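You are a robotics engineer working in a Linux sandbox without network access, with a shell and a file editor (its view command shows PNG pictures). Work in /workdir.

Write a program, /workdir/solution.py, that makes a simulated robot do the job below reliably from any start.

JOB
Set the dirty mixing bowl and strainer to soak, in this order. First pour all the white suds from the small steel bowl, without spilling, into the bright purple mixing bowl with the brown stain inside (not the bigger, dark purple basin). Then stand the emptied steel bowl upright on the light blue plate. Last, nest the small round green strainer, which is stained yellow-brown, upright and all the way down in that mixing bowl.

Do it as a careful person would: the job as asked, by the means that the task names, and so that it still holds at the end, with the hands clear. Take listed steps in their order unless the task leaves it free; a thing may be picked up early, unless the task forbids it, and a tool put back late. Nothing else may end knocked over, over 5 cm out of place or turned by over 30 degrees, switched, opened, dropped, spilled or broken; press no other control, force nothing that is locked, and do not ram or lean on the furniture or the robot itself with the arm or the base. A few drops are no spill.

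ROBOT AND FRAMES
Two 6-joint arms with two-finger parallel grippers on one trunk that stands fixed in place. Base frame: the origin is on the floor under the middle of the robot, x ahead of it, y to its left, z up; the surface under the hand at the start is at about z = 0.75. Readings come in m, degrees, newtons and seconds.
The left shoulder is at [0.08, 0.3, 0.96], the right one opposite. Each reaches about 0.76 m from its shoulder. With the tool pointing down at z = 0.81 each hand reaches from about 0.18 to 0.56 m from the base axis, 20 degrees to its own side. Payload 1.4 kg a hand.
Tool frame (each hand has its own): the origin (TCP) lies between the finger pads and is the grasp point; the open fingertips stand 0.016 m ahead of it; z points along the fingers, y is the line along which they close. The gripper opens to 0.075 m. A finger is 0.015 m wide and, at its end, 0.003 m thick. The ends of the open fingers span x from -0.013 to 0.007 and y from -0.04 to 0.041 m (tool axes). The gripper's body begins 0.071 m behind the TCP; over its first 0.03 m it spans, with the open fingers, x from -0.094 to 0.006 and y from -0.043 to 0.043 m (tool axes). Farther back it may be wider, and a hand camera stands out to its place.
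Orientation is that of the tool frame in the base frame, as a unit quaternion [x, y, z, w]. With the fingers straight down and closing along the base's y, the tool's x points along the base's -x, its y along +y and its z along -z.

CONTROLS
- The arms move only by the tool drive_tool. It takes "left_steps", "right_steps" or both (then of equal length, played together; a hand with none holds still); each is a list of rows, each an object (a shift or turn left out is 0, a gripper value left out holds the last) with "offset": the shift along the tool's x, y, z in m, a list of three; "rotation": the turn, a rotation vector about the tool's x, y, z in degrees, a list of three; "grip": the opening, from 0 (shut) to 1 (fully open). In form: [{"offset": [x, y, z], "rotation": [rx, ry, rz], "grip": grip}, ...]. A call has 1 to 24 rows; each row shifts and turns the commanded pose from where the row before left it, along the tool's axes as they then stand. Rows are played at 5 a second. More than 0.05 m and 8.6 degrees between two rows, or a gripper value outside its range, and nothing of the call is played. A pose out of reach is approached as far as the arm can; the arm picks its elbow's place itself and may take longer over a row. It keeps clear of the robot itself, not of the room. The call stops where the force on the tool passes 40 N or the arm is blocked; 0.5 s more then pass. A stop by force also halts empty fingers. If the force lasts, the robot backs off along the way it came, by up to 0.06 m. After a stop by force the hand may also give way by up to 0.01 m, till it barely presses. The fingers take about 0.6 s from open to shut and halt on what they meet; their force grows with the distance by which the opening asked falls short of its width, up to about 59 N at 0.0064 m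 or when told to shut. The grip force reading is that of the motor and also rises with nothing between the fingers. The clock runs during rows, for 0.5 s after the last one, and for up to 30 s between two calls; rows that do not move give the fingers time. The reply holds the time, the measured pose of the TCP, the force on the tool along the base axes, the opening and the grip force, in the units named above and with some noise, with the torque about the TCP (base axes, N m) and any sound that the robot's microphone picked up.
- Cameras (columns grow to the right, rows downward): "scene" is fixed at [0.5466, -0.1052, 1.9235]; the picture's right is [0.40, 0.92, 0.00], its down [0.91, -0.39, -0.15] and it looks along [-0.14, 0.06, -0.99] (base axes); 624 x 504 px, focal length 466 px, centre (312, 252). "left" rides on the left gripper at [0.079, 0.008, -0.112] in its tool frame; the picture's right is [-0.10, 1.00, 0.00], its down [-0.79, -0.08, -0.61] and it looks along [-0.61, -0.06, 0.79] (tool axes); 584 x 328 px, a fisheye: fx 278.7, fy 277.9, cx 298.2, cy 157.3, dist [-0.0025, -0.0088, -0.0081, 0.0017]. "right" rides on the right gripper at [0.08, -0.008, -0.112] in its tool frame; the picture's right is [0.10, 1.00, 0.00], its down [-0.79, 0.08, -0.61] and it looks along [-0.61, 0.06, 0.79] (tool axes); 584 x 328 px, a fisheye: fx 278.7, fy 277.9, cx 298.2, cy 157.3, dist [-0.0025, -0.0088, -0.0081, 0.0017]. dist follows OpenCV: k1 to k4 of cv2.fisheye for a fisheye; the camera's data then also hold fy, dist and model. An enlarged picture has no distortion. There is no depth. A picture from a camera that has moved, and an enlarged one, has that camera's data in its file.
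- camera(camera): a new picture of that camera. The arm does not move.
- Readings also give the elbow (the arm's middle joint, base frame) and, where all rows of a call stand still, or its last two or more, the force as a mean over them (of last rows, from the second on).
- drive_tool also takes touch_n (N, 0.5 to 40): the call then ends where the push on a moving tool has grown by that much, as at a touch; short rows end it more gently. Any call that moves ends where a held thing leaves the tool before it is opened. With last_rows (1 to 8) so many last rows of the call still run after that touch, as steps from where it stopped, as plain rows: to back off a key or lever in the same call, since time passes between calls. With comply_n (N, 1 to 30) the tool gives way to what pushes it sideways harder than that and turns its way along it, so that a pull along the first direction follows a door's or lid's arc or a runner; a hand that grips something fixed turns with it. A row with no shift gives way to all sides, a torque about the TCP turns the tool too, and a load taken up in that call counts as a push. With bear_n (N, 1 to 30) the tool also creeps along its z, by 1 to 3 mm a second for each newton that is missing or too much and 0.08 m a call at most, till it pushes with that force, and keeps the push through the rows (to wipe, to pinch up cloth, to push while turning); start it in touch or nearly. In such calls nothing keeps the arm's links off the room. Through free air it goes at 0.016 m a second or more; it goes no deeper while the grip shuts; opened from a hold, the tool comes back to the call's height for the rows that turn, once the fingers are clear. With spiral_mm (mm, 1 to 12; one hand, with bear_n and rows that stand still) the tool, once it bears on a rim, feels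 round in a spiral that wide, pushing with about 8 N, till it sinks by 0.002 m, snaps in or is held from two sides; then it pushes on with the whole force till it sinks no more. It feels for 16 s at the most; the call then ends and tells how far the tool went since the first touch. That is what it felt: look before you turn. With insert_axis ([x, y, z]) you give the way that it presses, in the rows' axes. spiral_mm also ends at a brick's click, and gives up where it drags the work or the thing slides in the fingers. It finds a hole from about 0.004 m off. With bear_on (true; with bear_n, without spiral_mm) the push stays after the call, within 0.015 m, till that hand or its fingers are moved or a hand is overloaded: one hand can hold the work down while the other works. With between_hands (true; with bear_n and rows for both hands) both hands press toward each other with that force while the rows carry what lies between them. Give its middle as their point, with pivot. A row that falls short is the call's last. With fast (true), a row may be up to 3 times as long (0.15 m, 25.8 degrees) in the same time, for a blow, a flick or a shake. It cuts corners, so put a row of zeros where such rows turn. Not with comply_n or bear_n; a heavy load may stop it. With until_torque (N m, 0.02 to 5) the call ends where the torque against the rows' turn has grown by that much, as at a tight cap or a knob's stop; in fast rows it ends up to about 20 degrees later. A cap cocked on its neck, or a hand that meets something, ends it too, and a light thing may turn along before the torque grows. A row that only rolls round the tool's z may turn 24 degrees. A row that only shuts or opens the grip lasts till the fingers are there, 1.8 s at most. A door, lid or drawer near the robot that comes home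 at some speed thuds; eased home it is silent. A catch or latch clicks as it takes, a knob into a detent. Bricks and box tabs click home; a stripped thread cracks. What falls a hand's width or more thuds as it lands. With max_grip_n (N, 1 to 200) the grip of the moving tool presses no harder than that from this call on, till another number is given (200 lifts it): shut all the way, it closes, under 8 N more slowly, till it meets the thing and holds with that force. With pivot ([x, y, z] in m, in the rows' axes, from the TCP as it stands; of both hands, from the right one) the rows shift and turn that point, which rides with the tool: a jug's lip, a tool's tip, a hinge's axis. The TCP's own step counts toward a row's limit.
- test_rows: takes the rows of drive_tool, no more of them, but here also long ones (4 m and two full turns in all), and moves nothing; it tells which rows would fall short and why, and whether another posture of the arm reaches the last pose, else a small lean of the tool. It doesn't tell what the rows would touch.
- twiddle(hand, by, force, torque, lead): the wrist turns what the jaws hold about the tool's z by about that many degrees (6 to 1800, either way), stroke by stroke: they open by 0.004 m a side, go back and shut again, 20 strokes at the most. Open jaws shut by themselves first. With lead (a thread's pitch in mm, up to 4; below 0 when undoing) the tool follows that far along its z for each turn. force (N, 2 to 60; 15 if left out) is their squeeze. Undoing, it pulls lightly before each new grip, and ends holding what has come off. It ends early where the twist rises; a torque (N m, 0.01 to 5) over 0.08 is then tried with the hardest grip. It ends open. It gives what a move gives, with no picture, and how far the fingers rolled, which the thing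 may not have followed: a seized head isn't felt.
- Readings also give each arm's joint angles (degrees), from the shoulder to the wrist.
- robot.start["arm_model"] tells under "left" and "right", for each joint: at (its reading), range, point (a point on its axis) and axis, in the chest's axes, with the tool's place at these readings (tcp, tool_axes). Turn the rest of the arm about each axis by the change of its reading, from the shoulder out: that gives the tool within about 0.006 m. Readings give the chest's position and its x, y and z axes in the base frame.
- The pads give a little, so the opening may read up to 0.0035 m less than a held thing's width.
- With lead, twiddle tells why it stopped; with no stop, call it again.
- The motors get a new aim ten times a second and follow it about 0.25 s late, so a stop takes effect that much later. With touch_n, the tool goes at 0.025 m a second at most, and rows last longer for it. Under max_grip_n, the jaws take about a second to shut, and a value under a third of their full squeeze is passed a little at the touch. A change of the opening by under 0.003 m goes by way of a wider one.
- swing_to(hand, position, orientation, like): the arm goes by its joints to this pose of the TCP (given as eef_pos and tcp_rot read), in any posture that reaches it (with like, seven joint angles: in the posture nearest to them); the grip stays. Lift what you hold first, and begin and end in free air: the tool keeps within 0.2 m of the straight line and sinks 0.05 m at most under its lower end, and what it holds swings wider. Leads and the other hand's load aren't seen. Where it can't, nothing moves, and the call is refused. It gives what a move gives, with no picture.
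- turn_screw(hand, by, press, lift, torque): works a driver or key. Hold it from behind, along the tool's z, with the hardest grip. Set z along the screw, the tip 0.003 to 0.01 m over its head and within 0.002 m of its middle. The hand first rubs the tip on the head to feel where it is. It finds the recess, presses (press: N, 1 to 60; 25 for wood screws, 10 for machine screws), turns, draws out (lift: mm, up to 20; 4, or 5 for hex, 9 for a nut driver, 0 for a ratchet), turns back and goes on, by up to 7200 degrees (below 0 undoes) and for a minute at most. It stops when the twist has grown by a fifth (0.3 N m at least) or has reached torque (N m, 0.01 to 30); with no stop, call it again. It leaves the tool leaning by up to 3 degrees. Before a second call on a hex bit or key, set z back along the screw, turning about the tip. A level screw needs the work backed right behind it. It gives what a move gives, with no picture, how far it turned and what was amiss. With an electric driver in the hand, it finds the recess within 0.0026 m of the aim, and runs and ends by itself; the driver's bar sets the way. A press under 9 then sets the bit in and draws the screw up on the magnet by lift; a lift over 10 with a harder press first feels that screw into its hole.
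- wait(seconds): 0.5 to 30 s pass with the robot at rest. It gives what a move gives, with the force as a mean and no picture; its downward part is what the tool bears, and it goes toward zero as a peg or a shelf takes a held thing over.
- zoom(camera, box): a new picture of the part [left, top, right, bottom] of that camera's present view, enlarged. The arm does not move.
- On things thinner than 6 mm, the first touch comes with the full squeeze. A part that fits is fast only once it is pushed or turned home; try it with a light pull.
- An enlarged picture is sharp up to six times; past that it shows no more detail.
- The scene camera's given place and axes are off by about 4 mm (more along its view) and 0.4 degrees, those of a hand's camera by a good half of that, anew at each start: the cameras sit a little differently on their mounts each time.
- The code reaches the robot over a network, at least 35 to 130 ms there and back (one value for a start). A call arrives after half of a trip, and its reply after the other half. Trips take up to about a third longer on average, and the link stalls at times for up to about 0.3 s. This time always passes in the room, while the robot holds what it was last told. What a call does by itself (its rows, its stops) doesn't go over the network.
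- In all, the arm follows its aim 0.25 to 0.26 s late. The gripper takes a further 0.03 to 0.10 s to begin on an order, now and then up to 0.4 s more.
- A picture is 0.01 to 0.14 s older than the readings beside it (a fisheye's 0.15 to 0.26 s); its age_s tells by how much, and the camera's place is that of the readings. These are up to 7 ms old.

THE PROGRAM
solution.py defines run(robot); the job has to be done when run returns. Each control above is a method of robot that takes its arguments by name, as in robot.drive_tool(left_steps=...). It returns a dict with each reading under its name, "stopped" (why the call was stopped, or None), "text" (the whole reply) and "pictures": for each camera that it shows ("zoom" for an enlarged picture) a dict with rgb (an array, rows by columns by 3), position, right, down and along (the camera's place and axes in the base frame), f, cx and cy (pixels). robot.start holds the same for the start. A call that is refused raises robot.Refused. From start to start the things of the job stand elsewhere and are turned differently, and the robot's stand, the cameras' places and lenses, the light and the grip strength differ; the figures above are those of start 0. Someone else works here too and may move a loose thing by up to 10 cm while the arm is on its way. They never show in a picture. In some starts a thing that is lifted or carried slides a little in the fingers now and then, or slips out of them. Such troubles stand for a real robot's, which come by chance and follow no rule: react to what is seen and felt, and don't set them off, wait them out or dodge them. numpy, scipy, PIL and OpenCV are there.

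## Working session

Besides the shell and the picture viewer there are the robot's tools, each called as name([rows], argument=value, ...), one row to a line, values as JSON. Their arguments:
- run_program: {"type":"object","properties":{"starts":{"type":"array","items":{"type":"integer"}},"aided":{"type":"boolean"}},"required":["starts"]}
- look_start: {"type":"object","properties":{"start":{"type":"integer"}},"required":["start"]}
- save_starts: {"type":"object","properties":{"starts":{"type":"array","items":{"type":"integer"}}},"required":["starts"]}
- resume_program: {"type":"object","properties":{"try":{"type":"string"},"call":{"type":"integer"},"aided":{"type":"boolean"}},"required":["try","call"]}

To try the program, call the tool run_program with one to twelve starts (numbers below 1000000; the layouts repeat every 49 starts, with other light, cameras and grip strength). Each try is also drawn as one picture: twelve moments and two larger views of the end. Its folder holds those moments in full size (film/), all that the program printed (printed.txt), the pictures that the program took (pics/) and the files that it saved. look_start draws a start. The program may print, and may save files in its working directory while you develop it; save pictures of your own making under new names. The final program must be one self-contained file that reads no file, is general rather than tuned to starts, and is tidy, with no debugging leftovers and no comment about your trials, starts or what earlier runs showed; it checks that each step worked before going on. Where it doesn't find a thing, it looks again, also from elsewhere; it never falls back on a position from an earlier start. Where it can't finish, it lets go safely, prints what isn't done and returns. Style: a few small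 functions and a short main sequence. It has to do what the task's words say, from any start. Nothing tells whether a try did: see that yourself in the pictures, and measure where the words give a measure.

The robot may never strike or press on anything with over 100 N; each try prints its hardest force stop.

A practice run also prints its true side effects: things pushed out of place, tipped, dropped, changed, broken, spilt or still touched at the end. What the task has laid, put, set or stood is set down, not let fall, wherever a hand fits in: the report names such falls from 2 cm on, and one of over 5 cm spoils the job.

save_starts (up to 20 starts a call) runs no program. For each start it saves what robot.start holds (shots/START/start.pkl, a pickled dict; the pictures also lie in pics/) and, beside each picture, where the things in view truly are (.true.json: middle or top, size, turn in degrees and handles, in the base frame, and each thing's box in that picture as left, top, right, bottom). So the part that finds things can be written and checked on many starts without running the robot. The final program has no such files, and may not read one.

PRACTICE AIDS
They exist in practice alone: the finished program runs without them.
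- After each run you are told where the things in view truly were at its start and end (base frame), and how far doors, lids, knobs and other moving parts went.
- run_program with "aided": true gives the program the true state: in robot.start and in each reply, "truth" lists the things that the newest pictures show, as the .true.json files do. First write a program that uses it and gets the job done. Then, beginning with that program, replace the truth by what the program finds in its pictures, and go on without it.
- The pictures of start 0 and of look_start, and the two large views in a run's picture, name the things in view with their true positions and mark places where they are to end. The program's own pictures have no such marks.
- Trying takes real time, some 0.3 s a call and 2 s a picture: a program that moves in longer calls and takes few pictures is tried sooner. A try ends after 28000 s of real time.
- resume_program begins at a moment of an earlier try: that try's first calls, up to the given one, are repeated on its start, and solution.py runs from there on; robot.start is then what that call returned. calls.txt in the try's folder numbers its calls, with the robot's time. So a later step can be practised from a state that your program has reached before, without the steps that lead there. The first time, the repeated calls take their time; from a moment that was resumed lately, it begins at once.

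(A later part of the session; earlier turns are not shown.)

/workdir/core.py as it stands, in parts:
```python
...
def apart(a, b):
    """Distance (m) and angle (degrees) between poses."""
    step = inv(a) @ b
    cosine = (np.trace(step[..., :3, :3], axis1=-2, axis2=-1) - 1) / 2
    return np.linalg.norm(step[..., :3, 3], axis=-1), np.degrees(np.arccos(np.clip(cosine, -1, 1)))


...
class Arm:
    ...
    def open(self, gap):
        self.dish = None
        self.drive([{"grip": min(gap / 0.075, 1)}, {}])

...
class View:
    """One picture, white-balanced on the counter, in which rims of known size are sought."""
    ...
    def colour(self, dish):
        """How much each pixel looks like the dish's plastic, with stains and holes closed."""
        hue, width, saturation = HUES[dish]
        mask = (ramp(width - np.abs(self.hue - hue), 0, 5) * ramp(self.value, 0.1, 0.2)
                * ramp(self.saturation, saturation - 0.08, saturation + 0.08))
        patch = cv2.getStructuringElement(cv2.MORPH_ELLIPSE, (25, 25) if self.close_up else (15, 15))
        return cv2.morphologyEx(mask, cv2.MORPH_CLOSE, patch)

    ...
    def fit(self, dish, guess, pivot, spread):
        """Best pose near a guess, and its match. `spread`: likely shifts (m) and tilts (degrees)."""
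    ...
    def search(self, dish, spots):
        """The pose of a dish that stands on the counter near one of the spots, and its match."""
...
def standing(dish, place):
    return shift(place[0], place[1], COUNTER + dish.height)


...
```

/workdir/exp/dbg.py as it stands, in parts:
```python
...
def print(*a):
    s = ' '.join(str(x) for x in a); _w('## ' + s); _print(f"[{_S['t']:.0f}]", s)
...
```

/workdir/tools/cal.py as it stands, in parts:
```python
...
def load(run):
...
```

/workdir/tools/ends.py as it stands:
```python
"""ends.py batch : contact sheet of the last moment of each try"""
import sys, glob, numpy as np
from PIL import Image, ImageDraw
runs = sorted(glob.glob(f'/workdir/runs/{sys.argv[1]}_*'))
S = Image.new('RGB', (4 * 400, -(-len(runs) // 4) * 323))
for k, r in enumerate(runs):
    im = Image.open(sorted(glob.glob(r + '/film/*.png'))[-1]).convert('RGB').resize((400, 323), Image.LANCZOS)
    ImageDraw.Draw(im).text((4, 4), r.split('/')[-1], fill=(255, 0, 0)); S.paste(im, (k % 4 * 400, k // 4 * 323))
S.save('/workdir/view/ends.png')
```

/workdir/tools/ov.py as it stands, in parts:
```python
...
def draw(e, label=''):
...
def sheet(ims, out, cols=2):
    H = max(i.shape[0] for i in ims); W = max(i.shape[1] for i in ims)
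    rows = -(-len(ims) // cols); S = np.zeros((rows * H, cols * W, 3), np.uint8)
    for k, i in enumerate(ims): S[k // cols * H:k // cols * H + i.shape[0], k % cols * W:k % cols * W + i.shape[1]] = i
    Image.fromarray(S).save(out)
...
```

```bash
cd /workdir && python3 tools/ends.py 033
```

```text
(no output)
```

View /workdir/view/ends.png

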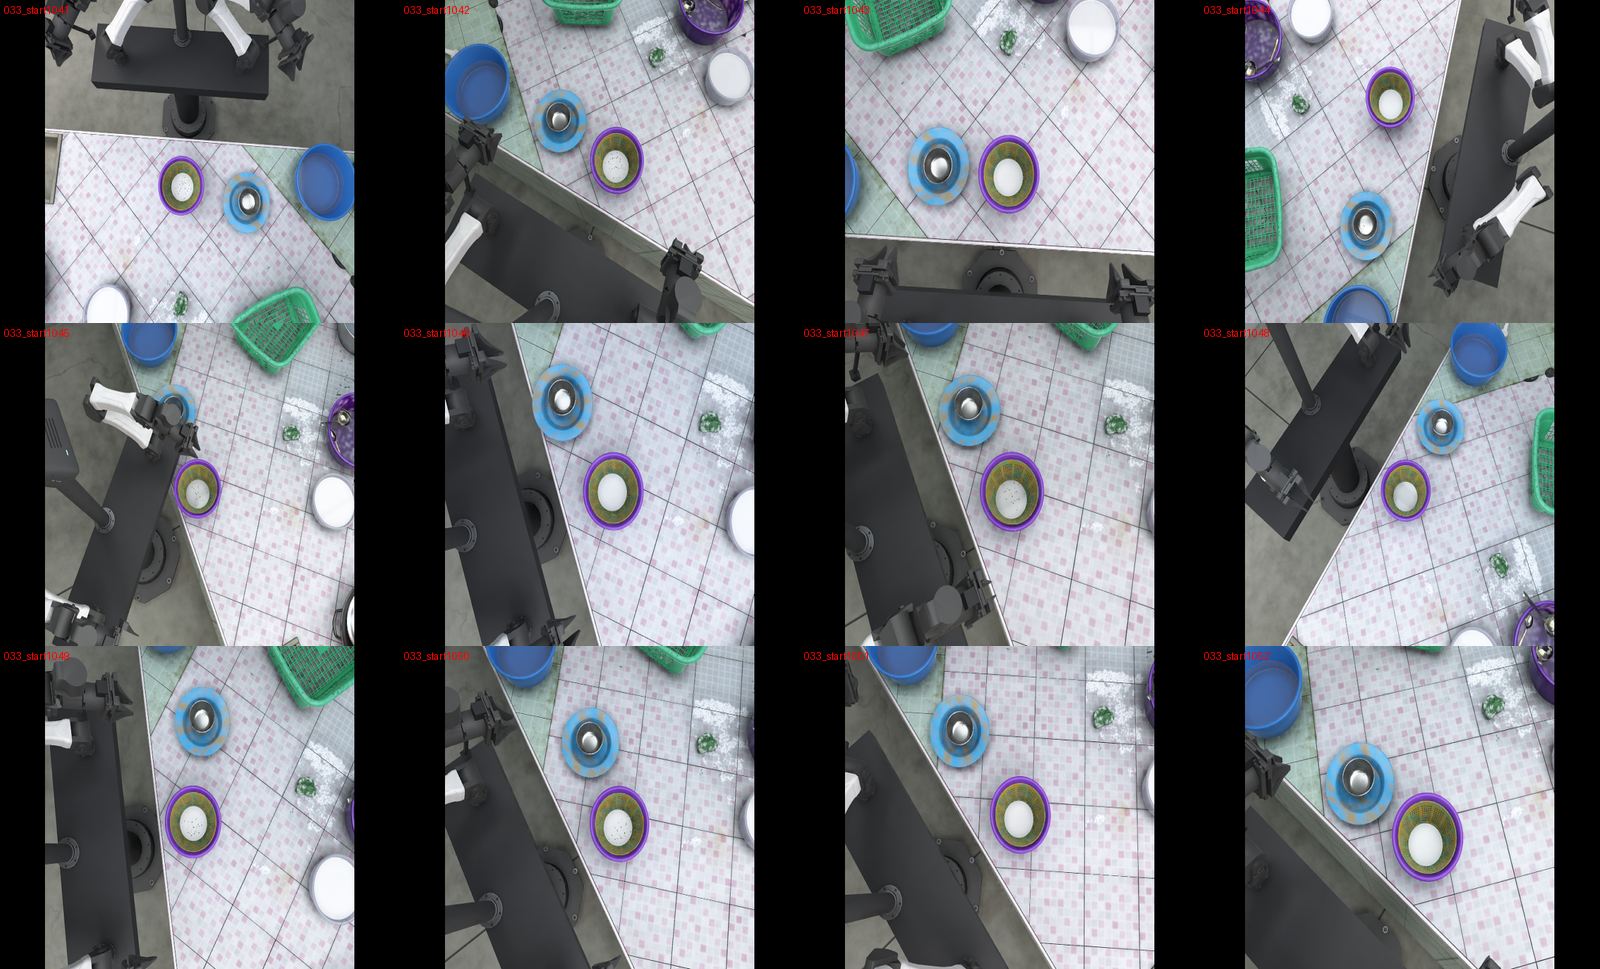

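run_program(starts=[1053,1054,1055,1056,1057,1058,1059,1060,1061,1062,1063,1064])

```text
start 1053: the program ran to its end; ended at 146 s after 105 calls; force stops 0; side effects: none; picture: runs/034_start1053/film.png
truly, at the start (base frame, m): sauce bowl middle [0.375, -0.253, 0.773], turned 84.0 degrees; mixing bowl middle [0.458, 0.051, 0.799], turned -33.0 degrees; deep plate middle [0.529, 0.412, 0.765], turned 98.0 degrees; deep strainer middle [0.741, 0.085, 0.792], turned 176.0 degrees; purple bowl top [0.458, 0.051, 0.754], turned -33.0 degrees; rinsing basin middle [0.425, 0.705, 0.803], turned -90.0 degrees
truly, at the end (base frame, m): sauce bowl middle [0.523, 0.417, 0.777], turned 104.0 degrees; mixing bowl middle [0.455, 0.055, 0.799], turned -33.0 degrees; deep plate middle [0.529, 0.412, 0.765], turned 98.0 degrees; deep strainer middle [0.455, 0.055, 0.796], turned 129.0 degrees; purple bowl top [0.455, 0.055, 0.754], turned -33.0 degrees
Done.

start 1054: the program ran to its end; ended at 182 s after 127 calls; force stops 0; side effects: none; picture: runs/034_start1054/film.png
truly, at the start (base frame, m): sauce bowl middle [0.39, -0.324, 0.773], turned 0.0 degrees; mixing bowl middle [0.455, -0.035, 0.799], turned -175.0 degrees; deep plate middle [0.385, 0.289, 0.765], turned 2.0 degrees; deep strainer middle [0.68, 0.08, 0.792], turned -90.0 degrees; purple bowl top [0.455, -0.035, 0.754], turned -175.0 degrees; rinsing basin middle [0.425, 0.655, 0.803], turned -90.0 degrees
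truly, at the end (base frame, m): sauce bowl middle [0.382, 0.285, 0.777], turned 31.0 degrees; mixing bowl middle [0.451, -0.028, 0.799], turned -175.0 degrees; deep plate middle [0.385, 0.289, 0.765], turned 2.0 degrees; deep strainer middle [0.451, -0.028, 0.797], turned -143.0 degrees; purple bowl top [0.451, -0.028, 0.754], turned -175.0 degrees
Done.

start 1055: the program ran to its end; ended at 166 s after 124 calls; force stops 0; side effects: none; picture: runs/034_start1055/film.png
truly, at the start (base frame, m): sauce bowl middle [0.583, -0.321, 0.773], turned 117.0 degrees; mixing bowl middle [0.474, -0.109, 0.799], turned -170.0 degrees; deep plate middle [0.529, 0.238, 0.765], turned 25.0 degrees; deep strainer middle [0.737, -0.056, 0.792], turned 5.0 degrees; purple bowl top [0.474, -0.109, 0.754], turned -170.0 degrees; rinsing basin middle [0.525, 0.555, 0.803], turned -90.0 degrees
truly, at the end (base frame, m): sauce bowl middle [0.527, 0.24, 0.777], turned 129.0 degrees; mixing bowl middle [0.478, -0.107, 0.799], turned -170.0 degrees; deep plate middle [0.529, 0.238, 0.765], turned 25.0 degrees; deep strainer middle [0.477, -0.107, 0.796], turned -7.0 degrees; purple bowl top [0.478, -0.107, 0.754], turned -170.0 degrees
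Done.

start 1056: the program ran to its end; ended at 162 s after 125 calls; force stops 0; side effects: none; picture: runs/034_start1056/film.png
truly, at the start (base frame, m): sauce bowl middle [0.389, -0.264, 0.773], turned -152.0 degrees; mixing bowl middle [0.407, -0.045, 0.799], turned 101.0 degrees; deep plate middle [0.458, 0.308, 0.765], turned 60.0 degrees; deep strainer middle [0.711, -0.031, 0.792], turned 85.0 degrees; purple bowl top [0.407, -0.045, 0.754], turned 101.0 degrees; rinsing basin middle [0.425, 0.655, 0.803], turned -90.0 degrees
truly, at the end (base frame, m): sauce bowl middle [0.461, 0.316, 0.777], turned 139.0 degrees; mixing bowl middle [0.406, -0.043, 0.799], turned 100.0 degrees; deep plate middle [0.458, 0.308, 0.765], turned 60.0 degrees; deep strainer middle [0.406, -0.044, 0.797], turned 136.0 degrees; purple bowl top [0.406, -0.043, 0.754], turned 100.0 degrees
Done.

start 1057: the program ran to its end; ended at 169 s after 130 calls; force stops 0; side effects: none; picture: runs/034_start1057/film.png
truly, at the start (base frame, m): sauce bowl middle [0.384, -0.246, 0.773], turned -91.0 degrees; mixing bowl middle [0.444, -0.012, 0.799], turned 100.0 degrees; deep plate middle [0.431, 0.293, 0.765], turned 14.0 degrees; deep strainer middle [0.749, 0.008, 0.792], turned 87.0 degrees; purple bowl top [0.444, -0.012, 0.754], turned 100.0 degrees; rinsing basin middle [0.475, 0.655, 0.803], turned -90.0 degrees
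truly, at the end (base frame, m): sauce bowl middle [0.433, 0.303, 0.777], turned -150.0 degrees; mixing bowl middle [0.445, -0.01, 0.799], turned 99.0 degrees; deep plate middle [0.431, 0.293, 0.765], turned 14.0 degrees; deep strainer middle [0.445, -0.01, 0.796], turned 118.0 degrees; purple bowl top [0.445, -0.01, 0.754], turned 99.0 degrees
Done.

start 1058: the program ran to its end; ended at 175 s after 124 calls; force stops 0; side effects: none; picture: runs/034_start1058/film.png
truly, at the start (base frame, m): sauce bowl middle [0.45, -0.403, 0.773], turned -57.0 degrees; mixing bowl middle [0.482, -0.167, 0.799], turned -48.0 degrees; deep plate middle [0.412, 0.268, 0.765], turned -154.0 degrees; deep strainer middle [0.756, -0.058, 0.792], turned -175.0 degrees; purple bowl top [0.482, -0.167, 0.754], turned -48.0 degrees; rinsing basin middle [0.425, 0.605, 0.803], turned -90.0 degrees
truly, at the end (base frame, m): sauce bowl middle [0.411, 0.264, 0.777], turned -39.0 degrees; mixing bowl middle [0.485, -0.169, 0.799], turned -49.0 degrees; deep plate middle [0.412, 0.268, 0.765], turned -154.0 degrees; deep strainer middle [0.485, -0.169, 0.796], turned 155.0 degrees; purple bowl top [0.485, -0.169, 0.754], turned -49.0 degrees; rinsing basin middle [0.425, 0.605, 0.803], turned -90.0 degrees
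Done.

start 1059: the program ran to its end; ended at 265 s after 190 calls; force stops 0; side effects: none; picture: runs/034_start1059/film.png
truly, at the start (base frame, m): sauce bowl middle [0.467, -0.192, 0.773], turned 127.0 degrees; mixing bowl middle [0.464, 0.039, 0.799], turned 98.0 degrees; deep plate middle [0.533, 0.315, 0.765], turned -178.0 degrees; deep strainer middle [0.772, 0.026, 0.792], turned -98.0 degrees; purple bowl top [0.464, 0.039, 0.754], turned 98.0 degrees; rinsing basin middle [0.475, 0.705, 0.803], turned -90.0 degrees
truly, at the end (base frame, m): sauce bowl middle [0.536, 0.323, 0.777], turned 170.0 degrees; mixing bowl middle [0.467, 0.04, 0.799], turned 101.0 degrees; deep plate middle [0.533, 0.315, 0.765], turned -178.0 degrees; deep strainer middle [0.467, 0.04, 0.796], turned -100.0 degrees; purple bowl top [0.467, 0.04, 0.754], turned 101.0 degrees
Mishap: the hand does not see the strainer where it should be
Mishap: the hand does not see the strainer where it should be
Mishap: the strainer has been moved
Done.

start 1060: the program ran to its end; ended at 205 s after 155 calls; force stops 0; side effects: none; picture: runs/034_start1060/film.png
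truly, at the start (base frame, m): sauce bowl middle [0.418, -0.262, 0.773], turned 21.0 degrees; mixing bowl middle [0.454, 0.001, 0.799], turned 86.0 degrees; deep plate middle [0.437, 0.296, 0.765], turned 78.0 degrees; deep strainer middle [0.716, 0.025, 0.792], turned 59.0 degrees; purple bowl top [0.454, 0.001, 0.754], turned 86.0 degrees; rinsing basin middle [0.425, 0.655, 0.803], turned -90.0 degrees
truly, at the end (base frame, m): sauce bowl middle [0.44, 0.303, 0.777], turned 21.0 degrees; mixing bowl middle [0.452, 0.0, 0.799], turned 87.0 degrees; deep plate middle [0.437, 0.296, 0.765], turned 78.0 degrees; deep strainer middle [0.452, 0.0, 0.796], turned 87.0 degrees; purple bowl top [0.452, 0.0, 0.754], turned 87.0 degrees; rinsing basin middle [0.425, 0.655, 0.803], turned -90.0 degrees
Mishap: the hand does not see the strainer where it should be
Done.

start 1061: the program ran to its end; ended at 171 s after 127 calls; force stops 0; side effects: none; picture: runs/034_start1061/film.png
truly, at the start (base frame, m): sauce bowl middle [0.525, -0.39, 0.773], turned -180.0 degrees; mixing bowl middle [0.422, -0.113, 0.799], turned 0.0 degrees; deep plate middle [0.436, 0.277, 0.765], turned -91.0 degrees; deep strainer middle [0.728, -0.029, 0.792], turned 76.0 degrees; purple bowl top [0.422, -0.113, 0.754], turned 0.0 degrees; rinsing basin middle [0.425, 0.605, 0.803], turned -90.0 degrees
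truly, at the end (base frame, m): sauce bowl middle [0.44, 0.285, 0.777], turned -164.0 degrees; mixing bowl middle [0.421, -0.111, 0.799], turned 1.0 degrees; deep plate middle [0.436, 0.277, 0.765], turned -91.0 degrees; deep strainer middle [0.421, -0.111, 0.796], turned 115.0 degrees; purple bowl top [0.421, -0.111, 0.754], turned 1.0 degrees; rinsing basin middle [0.425, 0.605, 0.803], turned -90.0 degrees
Done.

start 1062: the program ran to its end; ended at 157 s after 123 calls; force stops 0; side effects: none; picture: runs/034_start1062/film.png
truly, at the start (base frame, m): sauce bowl middle [0.495, -0.198, 0.773], turned -4.0 degrees; mixing bowl middle [0.48, -0.01, 0.799], turned -90.0 degrees; deep plate middle [0.461, 0.286, 0.765], turned 39.0 degrees; deep strainer middle [0.699, -0.062, 0.792], turned 6.0 degrees; purple bowl top [0.48, -0.01, 0.754], turned -90.0 degrees; rinsing basin middle [0.425, 0.655, 0.803], turned -90.0 degrees
truly, at the end (base frame, m): sauce bowl middle [0.458, 0.283, 0.777], turned 8.0 degrees; mixing bowl middle [0.48, -0.01, 0.799], turned -91.0 degrees; deep plate middle [0.461, 0.286, 0.765], turned 39.0 degrees; deep strainer middle [0.48, -0.01, 0.796], turned 19.0 degrees; purple bowl top [0.48, -0.01, 0.754], turned -91.0 degrees
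Done.

start 1063: the program ran to its end; ended at 175 s after 135 calls; force stops 0; side effects: none; picture: runs/034_start1063/film.png
truly, at the start (base frame, m): sauce bowl middle [0.525, -0.293, 0.773], turned 131.0 degrees; mixing bowl middle [0.478, -0.069, 0.799], turned 164.0 degrees; deep plate middle [0.472, 0.258, 0.765], turned 78.0 degrees; deep strainer middle [0.774, 0.016, 0.792], turned -89.0 degrees; purple bowl top [0.478, -0.069, 0.754], turned 164.0 degrees; rinsing basin middle [0.475, 0.605, 0.803], turned -90.0 degrees
truly, at the end (base frame, m): sauce bowl middle [0.472, 0.268, 0.777], turned 144.0 degrees; mixing bowl middle [0.479, -0.069, 0.799], turned 165.0 degrees; deep plate middle [0.472, 0.258, 0.765], turned 78.0 degrees; deep strainer middle [0.478, -0.069, 0.796], turned -106.0 degrees; purple bowl top [0.479, -0.069, 0.754], turned 165.0 degrees
Done.

start 1064: the program ran to its end; ended at 196 s after 141 calls; force stops 0; side effects: none; picture: runs/034_start1064/film.png
truly, at the start (base frame, m): sauce bowl middle [0.492, -0.254, 0.773], turned 132.0 degrees; mixing bowl middle [0.414, -0.032, 0.799], turned 173.0 degrees; deep plate middle [0.45, 0.265, 0.765], turned -65.0 degrees; deep strainer middle [0.713, -0.084, 0.792], turned -115.0 degrees; purple bowl top [0.414, -0.032, 0.754], turned 173.0 degrees; rinsing basin middle [0.475, 0.605, 0.803], turned -90.0 degrees
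truly, at the end (base frame, m): sauce bowl middle [0.453, 0.263, 0.777], turned 133.0 degrees; mixing bowl middle [0.413, -0.031, 0.799], turned 172.0 degrees; deep plate middle [0.45, 0.265, 0.765], turned -65.0 degrees; deep strainer middle [0.413, -0.031, 0.797], turned -68.0 degrees; purple bowl top [0.413, -0.031, 0.754], turned 172.0 degrees; rinsing basin middle [0.475, 0.605, 0.803], turned -90.0 degrees
Mishap: the strainer has been moved
Done.
```

View /workdir/runs/034_start1059/film.png

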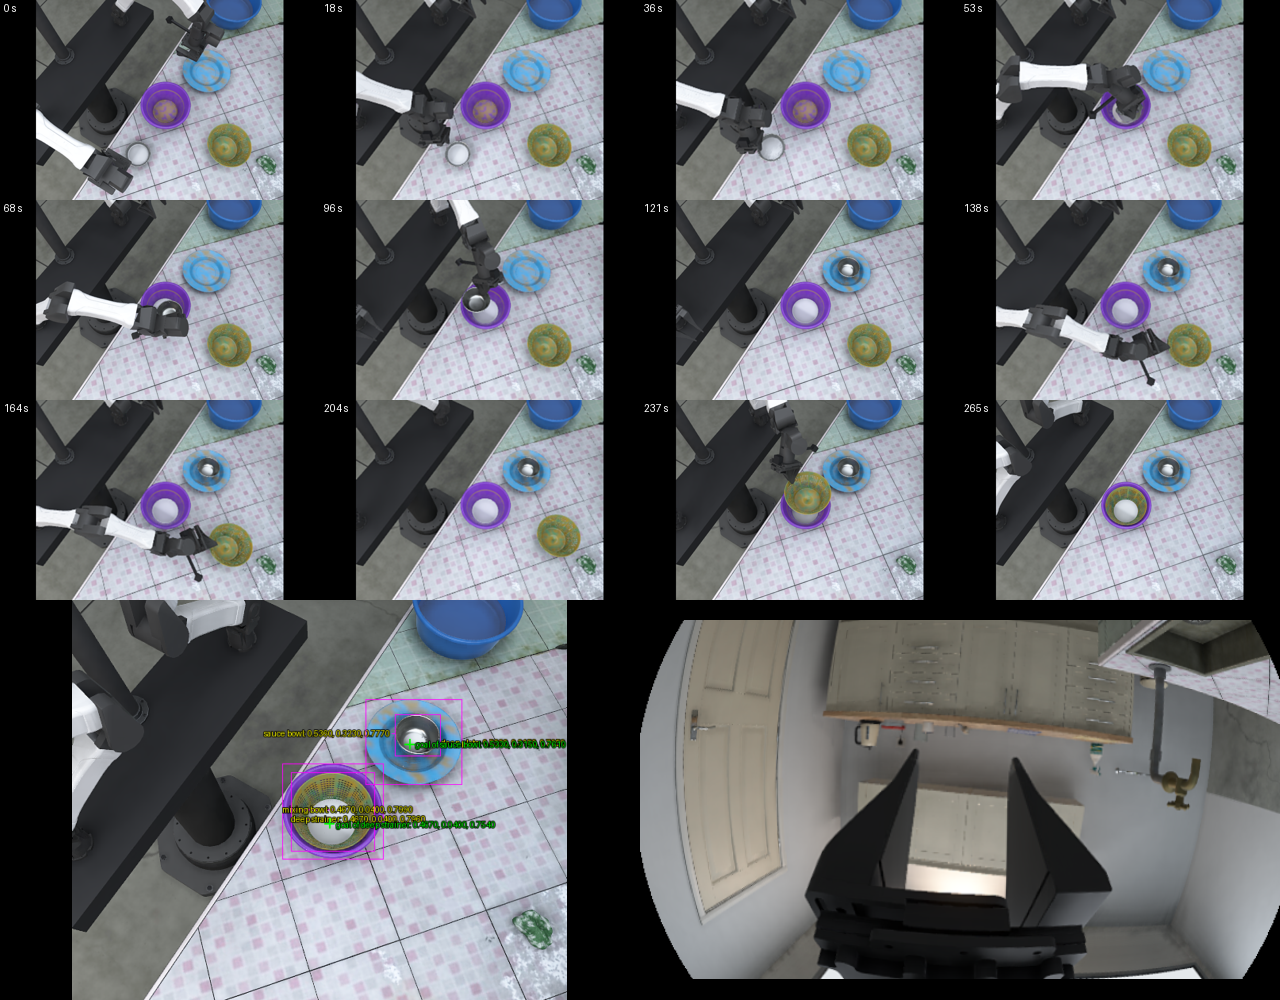

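```bash
cd /workdir && ls runs/034_start1059/pics/*.png | xargs -n1 basename | tail -45 | tr '\n' ' '; python3 - <<'E'
import sys,glob,json,numpy as np
sys.path.insert(0,'/workdir')
import core as c
from PIL import Image
for p in sorted(glob.glob('/workdir/runs/034_start1059/pics/*_scene.png')):
    d=json.load(open(p[:-4]+'.json')); d['rgb']=np.array(Image.open(p).convert('RGB'))
    T,m=c.View(d).search(c.STRAINER,c.SPOTS); print(p[-13:],T[:2,3].round(3),round(float(m),2))
E
```

```text
035_right.png 040_right.png 041_scene.png 044_right.png 045_scene.png 052_right.png 055_scene.png 056_scene.png 059_right.png 064_left.png 067_left.png 071_left.png 075_left.png 084_left.png 087_left.png 088_scene.png 091_left.png 095_left.png 098_left.png 107_scene.png 108_scene.png 113_scene.png 114_right.png 118_right.png 128_scene.png 132_scene.png 133_right.png 137_right.png 142_right.png 154_scene.png 159_scene.png 169_scene.png 174_scene.png 175_left.png 179_left.png 182_left.png 188_left.png 191_left.png 194_left.png 195_scene.png 198_left.png 200_left.png 202_left.png 204_left.png 216_scene.png 000_scene.png [0.775 0.027] 0.95
011_scene.png [0.775 0.027] 0.95
016_scene.png [0.775 0.027] 0.95
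041_scene.png [0.775 0.026] 0.95
045_scene.png [0.775 0.027] 0.95
055_scene.png [0.775 0.027] 0.95
056_scene.png [0.775 0.027] 0.95
088_scene.png [0.775 0.026] 0.95
107_scene.png [0.775 0.026] 0.95
108_scene.png [0.775 0.027] 0.95
113_scene.png [0.775 0.027] 0.94
128_scene.png [0.775 0.027] 0.95
132_scene.png [0.775 0.026] 0.94
154_scene.png [0.772 0.027] 0.95
159_scene.png [0.792 0.082] 0.94
169_scene.png [0.792 0.082] 0.94
174_scene.png [0.792 0.082] 0.95
195_scene.png [0.449 0.118] 0.36
216_scene.png [0.471 0.044] 0.98
```

run_program(starts=[1065,1066,1067,1068,1069,1070,1071,1072,1073,1074,1075,1076])

```text
start 1065: the program ran to its end; ended at 185 s after 140 calls; force stops 0; side effects: none; picture: runs/035_start1065/film.png
truly, at the start (base frame, m): sauce bowl middle [0.568, -0.257, 0.773], turned 62.0 degrees; mixing bowl middle [0.434, -0.052, 0.799], turned 82.0 degrees; deep plate middle [0.556, 0.293, 0.765], turned -82.0 degrees; deep strainer middle [0.736, -0.04, 0.792], turned 162.0 degrees; purple bowl top [0.434, -0.052, 0.754], turned 82.0 degrees; rinsing basin middle [0.475, 0.605, 0.803], turned -90.0 degrees
truly, at the end (base frame, m): sauce bowl middle [0.558, 0.297, 0.777], turned 79.0 degrees; mixing bowl middle [0.432, -0.052, 0.799], turned 82.0 degrees; deep plate middle [0.556, 0.293, 0.765], turned -82.0 degrees; deep strainer middle [0.431, -0.052, 0.797], turned -155.0 degrees; purple bowl top [0.432, -0.052, 0.754], turned 82.0 degrees; rinsing basin middle [0.475, 0.605, 0.803], turned -90.0 degrees
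Mishap: the strainer has been moved
Done.

start 1066: the program ran to its end; ended at 140 s after 106 calls; force stops 0; side effects: none; picture: runs/035_start1066/film.png
truly, at the start (base frame, m): sauce bowl middle [0.451, 0.03, 0.773], turned -62.0 degrees; mixing bowl middle [0.31, 0.244, 0.799], turned 141.0 degrees; deep plate middle [0.103, 0.504, 0.765], turned 154.0 degrees; deep strainer middle [0.496, 0.51, 0.792], turned 50.0 degrees; purple bowl top [0.31, 0.244, 0.754], turned 141.0 degrees; scouring pad middle [0.671, 0.608, 0.761]
truly, at the end (base frame, m): sauce bowl middle [0.094, 0.505, 0.777], turned 26.0 degrees; mixing bowl middle [0.309, 0.245, 0.799], turned 141.0 degrees; deep plate middle [0.103, 0.504, 0.765], turned 154.0 degrees; deep strainer middle [0.309, 0.245, 0.796], turned -14.0 degrees; purple bowl top [0.309, 0.245, 0.754], turned 141.0 degrees
Done.

start 1067: the program ran to its end; ended at 161 s after 125 calls; force stops 0; side effects: none; picture: runs/035_start1067/film.png
truly, at the start (base frame, m): sauce bowl middle [0.491, -0.36, 0.773], turned 44.0 degrees; mixing bowl middle [0.402, -0.107, 0.799], turned 127.0 degrees; deep plate middle [0.479, 0.311, 0.765], turned 5.0 degrees; deep strainer middle [0.718, 0.042, 0.792], turned 81.0 degrees; purple bowl top [0.402, -0.107, 0.754], turned 127.0 degrees; rinsing basin middle [0.425, 0.655, 0.803], turned -90.0 degrees
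truly, at the end (base frame, m): sauce bowl middle [0.48, 0.316, 0.777], turned 56.0 degrees; mixing bowl middle [0.4, -0.106, 0.799], turned 125.0 degrees; deep plate middle [0.479, 0.311, 0.765], turned 5.0 degrees; deep strainer middle [0.4, -0.106, 0.797], turned 19.0 degrees; purple bowl top [0.4, -0.106, 0.754], turned 125.0 degrees
Done.

start 1068: the program ran to its end; ended at 164 s after 128 calls; force stops 0; side effects: none; picture: runs/035_start1068/film.png
truly, at the start (base frame, m): sauce bowl middle [0.451, -0.238, 0.773], turned -53.0 degrees; mixing bowl middle [0.457, -0.028, 0.799], turned -99.0 degrees; deep plate middle [0.375, 0.274, 0.765], turned 9.0 degrees; deep strainer middle [0.735, 0.006, 0.792], turned -103.0 degrees; purple bowl top [0.457, -0.028, 0.754], turned -99.0 degrees; rinsing basin middle [0.425, 0.655, 0.803], turned -90.0 degrees
truly, at the end (base frame, m): sauce bowl middle [0.381, 0.273, 0.777], turned -66.0 degrees; mixing bowl middle [0.456, -0.029, 0.799], turned -98.0 degrees; deep plate middle [0.375, 0.274, 0.765], turned 9.0 degrees; deep strainer middle [0.456, -0.029, 0.796], turned -161.0 degrees; purple bowl top [0.456, -0.029, 0.754], turned -98.0 degrees
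Done.

start 1069: the program ran to its end; ended at 206 s after 155 calls; force stops 0; side effects: none; picture: runs/035_start1069/film.png
truly, at the start (base frame, m): sauce bowl middle [0.362, -0.299, 0.773], turned 108.0 degrees; mixing bowl middle [0.48, -0.06, 0.799], turned -90.0 degrees; deep plate middle [0.43, 0.266, 0.765], turned 109.0 degrees; deep strainer middle [0.68, 0.03, 0.792], turned -90.0 degrees; purple bowl top [0.48, -0.06, 0.754], turned -90.0 degrees; rinsing basin middle [0.425, 0.605, 0.803], turned -90.0 degrees
truly, at the end (base frame, m): sauce bowl middle [0.432, 0.269, 0.777], turned 22.0 degrees; mixing bowl middle [0.479, -0.057, 0.799], turned -89.0 degrees; deep plate middle [0.43, 0.266, 0.765], turned 109.0 degrees; deep strainer middle [0.479, -0.056, 0.797], turned -96.0 degrees; purple bowl top [0.479, -0.057, 0.754], turned -89.0 degrees; rinsing basin middle [0.425, 0.605, 0.803], turned -90.0 degrees
Mishap: the hand does not see the strainer where it should be
Done.

start 1070: the program ran to its end; ended at 152 s after 115 calls; force stops 0; side effects: none; picture: runs/035_start1070/film.png
truly, at the start (base frame, m): sauce bowl middle [0.135, -0.476, 0.774], turned -122.0 degrees; mixing bowl middle [0.292, -0.292, 0.799], turned 144.0 degrees; deep plate middle [0.522, -0.088, 0.765], turned -33.0 degrees; deep strainer middle [0.573, -0.389, 0.792], turned -135.0 degrees; purple bowl top [0.292, -0.292, 0.754], turned 144.0 degrees
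truly, at the end (base frame, m): sauce bowl middle [0.52, -0.087, 0.777], turned -164.0 degrees; mixing bowl middle [0.291, -0.292, 0.799], turned 144.0 degrees; deep plate middle [0.522, -0.088, 0.765], turned -33.0 degrees; deep strainer middle [0.291, -0.292, 0.796], turned -81.0 degrees; purple bowl top [0.291, -0.292, 0.754], turned 144.0 degrees
Done.

start 1071: the program ran to its end; ended at 189 s after 137 calls; force stops 0; side effects: none; picture: runs/035_start1071/film.png
truly, at the start (base frame, m): sauce bowl middle [0.476, -0.33, 0.773], turned -152.0 degrees; mixing bowl middle [0.43, -0.074, 0.799], turned -86.0 degrees; deep plate middle [0.428, 0.274, 0.765], turned -75.0 degrees; deep strainer middle [0.71, -0.014, 0.792], turned 80.0 degrees; purple bowl top [0.43, -0.074, 0.754], turned -86.0 degrees; rinsing basin middle [0.425, 0.655, 0.803], turned -90.0 degrees
truly, at the end (base frame, m): sauce bowl middle [0.424, 0.269, 0.777], turned -155.0 degrees; mixing bowl middle [0.428, -0.076, 0.799], turned -85.0 degrees; deep plate middle [0.428, 0.274, 0.765], turned -75.0 degrees; deep strainer middle [0.427, -0.076, 0.797], turned 81.0 degrees; purple bowl top [0.428, -0.076, 0.754], turned -85.0 degrees; rinsing basin middle [0.425, 0.655, 0.803], turned -90.0 degrees
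Mishap: the strainer has been moved
Done.

start 1072: the program ran to its end; ended at 166 s after 130 calls; force stops 0; side effects: none; picture: runs/035_start1072/film.png
truly, at the start (base frame, m): sauce bowl middle [0.347, -0.297, 0.773], turned -49.0 degrees; mixing bowl middle [0.438, -0.021, 0.799], turned 178.0 degrees; deep plate middle [0.419, 0.289, 0.765], turned -154.0 degrees; deep strainer middle [0.727, -0.026, 0.792], turned -132.0 degrees; purple bowl top [0.438, -0.021, 0.754], turned 178.0 degrees; rinsing basin middle [0.425, 0.655, 0.803], turned -90.0 degrees
truly, at the end (base frame, m): sauce bowl middle [0.421, 0.297, 0.777], turned -136.0 degrees; mixing bowl middle [0.435, -0.025, 0.799], turned 176.0 degrees; deep plate middle [0.419, 0.289, 0.765], turned -154.0 degrees; deep strainer middle [0.435, -0.026, 0.796], turned -119.0 degrees; purple bowl top [0.435, -0.025, 0.754], turned 176.0 degrees
Done.

start 1073: the program ran to its end; ended at 191 s after 145 calls; force stops 0; side effects: none; picture: runs/035_start1073/film.png
truly, at the start (base frame, m): sauce bowl middle [0.393, -0.194, 0.773], turned -18.0 degrees; mixing bowl middle [0.427, 0.028, 0.799], turned -160.0 degrees; deep plate middle [0.433, 0.322, 0.765], turned -106.0 degrees; deep strainer middle [0.745, 0.035, 0.792], turned 86.0 degrees; purple bowl top [0.427, 0.028, 0.754], turned -160.0 degrees; rinsing basin middle [0.475, 0.705, 0.803], turned -90.0 degrees
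truly, at the end (base frame, m): sauce bowl middle [0.431, 0.32, 0.777], turned -83.0 degrees; mixing bowl middle [0.426, 0.028, 0.799], turned -160.0 degrees; deep plate middle [0.433, 0.322, 0.765], turned -106.0 degrees; deep strainer middle [0.426, 0.028, 0.796], turned 22.0 degrees; purple bowl top [0.426, 0.028, 0.754], turned -160.0 degrees
Mishap: the hand does not see the strainer where it should be
Done.

start 1074: the program ran to its end; ended at 145 s after 108 calls; force stops 0; side effects: none; picture: runs/035_start1074/film.png
truly, at the start (base frame, m): sauce bowl middle [0.485, 0.086, 0.773], turned 85.0 degrees; mixing bowl middle [0.296, 0.262, 0.799], turned -16.0 degrees; deep plate middle [0.091, 0.493, 0.765], turned -58.0 degrees; deep strainer middle [0.535, 0.501, 0.792], turned -128.0 degrees; purple bowl top [0.296, 0.262, 0.754], turned -16.0 degrees; scouring pad middle [0.636, 0.643, 0.761]
truly, at the end (base frame, m): sauce bowl middle [0.095, 0.487, 0.777], turned 172.0 degrees; mixing bowl middle [0.294, 0.261, 0.799], turned -17.0 degrees; deep plate middle [0.091, 0.493, 0.765], turned -58.0 degrees; deep strainer middle [0.294, 0.262, 0.797], turned 152.0 degrees; purple bowl top [0.294, 0.261, 0.754], turned -17.0 degrees
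Done.

start 1075: the program ran to its end; ended at 166 s after 130 calls; force stops 0; side effects: none; picture: runs/035_start1075/film.png
truly, at the start (base frame, m): sauce bowl middle [0.459, -0.233, 0.773], turned 13.0 degrees; mixing bowl middle [0.449, -0.04, 0.799], turned 6.0 degrees; deep plate middle [0.46, 0.267, 0.765], turned 96.0 degrees; deep strainer middle [0.725, 0.024, 0.792], turned 92.0 degrees; purple bowl top [0.449, -0.04, 0.754], turned 6.0 degrees; rinsing basin middle [0.425, 0.655, 0.803], turned -90.0 degrees
truly, at the end (base frame, m): sauce bowl middle [0.461, 0.277, 0.777], turned 19.0 degrees; mixing bowl middle [0.448, -0.04, 0.799], turned 8.0 degrees; deep plate middle [0.46, 0.267, 0.765], turned 96.0 degrees; deep strainer middle [0.447, -0.04, 0.796], turned 54.0 degrees; purple bowl top [0.448, -0.04, 0.754], turned 8.0 degrees
Done.

start 1076: the program ran to its end; ended at 168 s after 131 calls; force stops 0; side effects: none; picture: runs/035_start1076/film.png
truly, at the start (base frame, m): sauce bowl middle [0.466, -0.276, 0.773], turned 163.0 degrees; mixing bowl middle [0.433, -0.029, 0.799], turned 3.0 degrees; deep plate middle [0.437, 0.247, 0.765], turned 18.0 degrees; deep strainer middle [0.744, -0.005, 0.792], turned 73.0 degrees; purple bowl top [0.433, -0.029, 0.754], turned 3.0 degrees; rinsing basin middle [0.425, 0.605, 0.803], turned -90.0 degrees
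truly, at the end (base frame, m): sauce bowl middle [0.439, 0.255, 0.777], turned 169.0 degrees; mixing bowl middle [0.432, -0.029, 0.799], turned 2.0 degrees; deep plate middle [0.437, 0.247, 0.765], turned 18.0 degrees; deep strainer middle [0.432, -0.029, 0.796], turned 111.0 degrees; purple bowl top [0.432, -0.029, 0.754], turned 2.0 degrees
Done.
```

```bash
cd /workdir && python3 - <<'E'
import sys,glob,json,numpy as np,cv2
sys.path.insert(0,'/workdir'); sys.path.insert(0,'tools')
import core as c, ov
from PIL import Image
def load(p):
    d=json.load(open(p[:-4]+'.json')); d['rgb']=np.array(Image.open(p).convert('RGB')); return d
for run in ['033_start1044','034_start1060','035_start1069','035_start1073','033_start1051']:
    o=[]
    for p in sorted(glob.glob(f'runs/{run}/pics/*_scene.png'))[-8:]:
        T,m=c.View(load(p)).search(c.STRAINER,c.SPOTS); o.append(f"{p[-13:-10]}:{T[:2,3].round(3)}")
    print(run,*o)
ims=[]
for n in ['114_right','118_right','133_right','137_right','142_right','179_left']:
    d=load(f'runs/034_start1059/pics/{n}.png'); v=c.View(d)
    g=c.standing(c.STRAINER,[.775,.027] if 'right' in n else [.792,.082])
    T,m=v.fit(c.STRAINER,g,g[:3,3]+[-.09,0,0],c.FIRST_SIGHT)
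    print(n,round(float(m),2),(1000*(T-g)[:3,3]).round(),np.degrees(T[:2,2]).round())
    ims.append(ov.draw(dict(pic=d,fits=[dict(guess=g,pose=T,match=m,dish='strainer')]),n))
    ims.append(np.dstack([(255*v.colour(c.STRAINER)).astype(np.uint8)]*3))
ov.sheet(ims[2:4]+ims[6:12],'view/fa.png',2)
E
```

```text
033_start1044 078:[0.732 0.099] 095:[0.731 0.1  ] 096:[0.732 0.1  ] 101:[0.732 0.099] 116:[0.679 0.039] 120:[0.68  0.039] 139:[ 0.548 -0.101] 161:[ 0.504 -0.057]
034_start1060 091:[0.704 0.03 ] 109:[0.704 0.03 ] 110:[0.704 0.03 ] 115:[0.704 0.03 ] 135:[ 0.686 -0.005] 139:[ 0.685 -0.007] 160:[ 0.417 -0.04 ] 180:[0.439 0.002]
035_start1069 091:[0.677 0.028] 108:[0.677 0.028] 109:[0.677 0.028] 114:[0.677 0.028] 127:[0.75  0.049] 132:[0.75  0.049] 161:[ 0.519 -0.074] 182:[ 0.48  -0.058]
035_start1073 083:[0.738 0.038] 100:[0.738 0.038] 101:[0.738 0.038] 106:[0.738 0.038] 121:[0.759 0.122] 125:[0.759 0.121] 147:[0.446 0.075] 169:[0.42  0.031]
033_start1051 084:[ 0.726 -0.084] 101:[ 0.726 -0.083] 102:[ 0.726 -0.083] 107:[ 0.727 -0.082] 132:[ 0.663 -0.118] 136:[ 0.662 -0.117] 155:[ 0.471 -0.06 ] 178:[ 0.446 -0.084]
114_right 0.52 [-3.  3.  1.] [-0. -1.]
118_right 0.31 [-2.  9.  1.] [-0. -2.]
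133_right 0.52 [-3.  3.  2.] [-1. -1.]
137_right 0.37 [-3.  5.  1.] [-1. -2.]
142_right 0.32 [1. 6. 2.] [ 0. -2.]
179_left 0.49 [-13. -16.  23.] [-5.  2.]
```

View /workdir/view/fa.png

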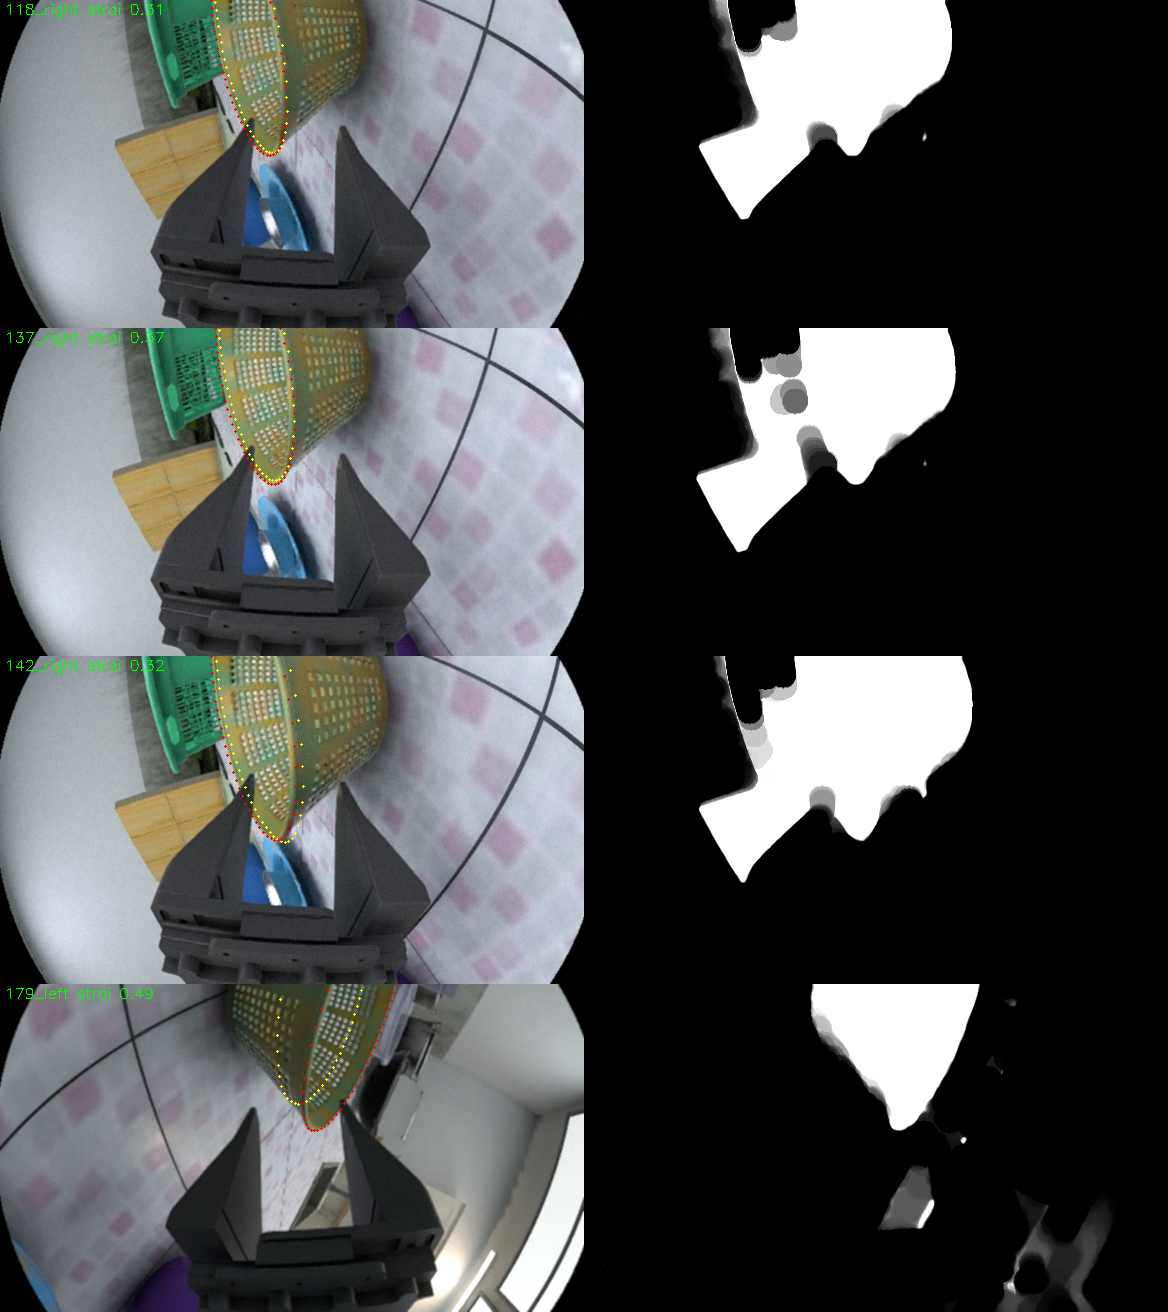

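```bash
cd /workdir && cat > tools/sights.py <<'E'
"""collect the strainer sightings by the hand from the logs, labelled by whether it had been moved"""
import sys,glob,pickle,numpy as np
sys.path.insert(0,'/workdir')
import core as c
out=[]
for run in sorted(glob.glob('/workdir/runs/0*')):
    n=int(run.split('/')[-1][:3])
    if n<12 or n in (29,30): continue
    try: L=pickle.load(open(run+'/log.pkl','rb'))
    except Exception: continue
    for i,e in enumerate(L):
        for f in e['fits']:
            if f['dish']=='strainer' and f['who'].endswith('sight') and 'deep strainer' in e['truth']:
                tr=np.array(e['truth']['deep strainer'][0])
                out.append(dict(run=run.split('/')[-1],i=i,pic=e['pic'],off=np.linalg.norm(f['pose'][:2,3]-tr[:2]),goff=np.linalg.norm(f['guess'][:2,3]-tr[:2]),first=f['spread'][0]>0.01,**f))
pickle.dump(out,open('/workdir/exp/sights.pkl','wb'))
print(len(out))
for o in sorted(out,key=lambda o:o['match']-4*c.apart(o['pose'],o['guess'])[0])[:45]:
    print(o['run'],o['i'],'first' if o['first'] else '     ',f"m={o['match']:.2f} d={1000*c.apart(o['pose'],o['guess'])[0]:.0f} ang={c.apart(o['pose'],o['guess'])[1]:.0f} off={1000*o['off']:.0f} goff={1000*o['goff']:.0f}")
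print('large goff')
for o in out:
    if o['goff']>0.035: print(o['run'],o['i'],'first' if o['first'] else '     ',f"m={o['match']:.2f} d={1000*c.apart(o['pose'],o['guess'])[0]:.0f} off={1000*o['off']:.0f} goff={1000*o['goff']:.0f}")
E
python3 tools/sights.py; nproc
```

```text
422
016_start41 25       m=0.08 d=15 ang=2 off=87 goff=88
015_start48 29       m=0.04 d=3 ang=0 off=95 goff=95
014_start31 31       m=0.08 d=10 ang=1 off=99 goff=92
021_start61 38       m=0.10 d=5 ang=0 off=8 goff=9
016_start0 30       m=0.10 d=3 ang=0 off=69 goff=69
013_start20 33       m=0.11 d=5 ang=1 off=76 goff=80
013_start2 34       m=0.16 d=5 ang=1 off=58 goff=60
013_start18 42       m=0.32 d=22 ang=2 off=36 goff=22
021_start61 25       m=0.38 d=25 ang=5 off=11 goff=16
014_start37 37       m=0.38 d=19 ang=3 off=7 goff=0
021_start61 56       m=0.37 d=9 ang=1 off=12 goff=8
016_start12 25       m=0.39 d=11 ang=1 off=8 goff=9
028_start177 35       m=0.40 d=4 ang=1 off=10 goff=6
028_start128 31       m=0.40 d=2 ang=1 off=10 goff=11
021_start61 45       m=0.43 d=10 ang=1 off=14 goff=14
021_start61 37       m=0.48 d=22 ang=1 off=9 goff=17
021_start61 43       m=0.42 d=7 ang=0 off=15 goff=11
021_start61 51       m=0.41 d=3 ang=0 off=11 goff=8
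028_start159 29       m=0.43 d=7 ang=1 off=11 goff=7
028_start177 31       m=0.41 d=2 ang=1 off=6 goff=8
021_start61 30       m=0.44 d=7 ang=1 off=21 goff=18
028_start61 29       m=0.43 d=3 ang=1 off=14 goff=12
028_start159 31       m=0.43 d=4 ang=0 off=11 goff=8
021_start61 61       m=0.44 d=4 ang=1 off=11 goff=8
028_start159 30       m=0.43 d=3 ang=0 off=11 goff=9
028_start208 28       m=0.44 d=3 ang=1 off=14 goff=13
021_start61 32       m=0.44 d=3 ang=0 off=23 goff=21
028_start61 30       m=0.44 d=3 ang=0 off=14 goff=12
013_start26 30 first m=0.53 d=25 ang=7 off=6 goff=5
022_start61 36       m=0.45 d=6 ang=0 off=5 goff=7
022_start110 25       m=0.44 d=2 ang=1 off=11 goff=10
021_start61 31       m=0.44 d=3 ang=0 off=21 goff=21
028_start128 34 first m=0.54 d=27 ang=7 off=6 goff=6
013_start26 32       m=0.45 d=3 ang=1 off=2 goff=2
021_start61 28 first m=0.51 d=17 ang=3 off=15 goff=9
021_start61 49       m=0.46 d=5 ang=1 off=8 goff=6
028_start61 27 first m=0.50 d=14 ang=3 off=9 goff=10
028_start110 23 first m=0.52 d=18 ang=1 off=19 goff=10
021_start61 50       m=0.46 d=2 ang=1 off=10 goff=8
031_start10 34       m=0.46 d=2 ang=0 off=8 goff=6
022_start61 37       m=0.46 d=1 ang=0 off=5 goff=5
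028_start78 31       m=0.45 d=0 ang=1 off=10 goff=10
028_start128 30 first m=0.50 d=11 ang=2 off=9 goff=6
031_start10 36       m=0.47 d=3 ang=0 off=10 goff=7
028_start257 24 first m=0.51 d=14 ang=1 off=4 goff=8
large goff
013_start2 34       m=0.16 d=5 off=58 goff=60
013_start20 33       m=0.11 d=5 off=76 goff=80
014_start31 31       m=0.08 d=10 off=99 goff=92
015_start48 29       m=0.04 d=3 off=95 goff=95
016_start0 30       m=0.10 d=3 off=69 goff=69
016_start41 25       m=0.08 d=15 off=87 goff=88
2
```

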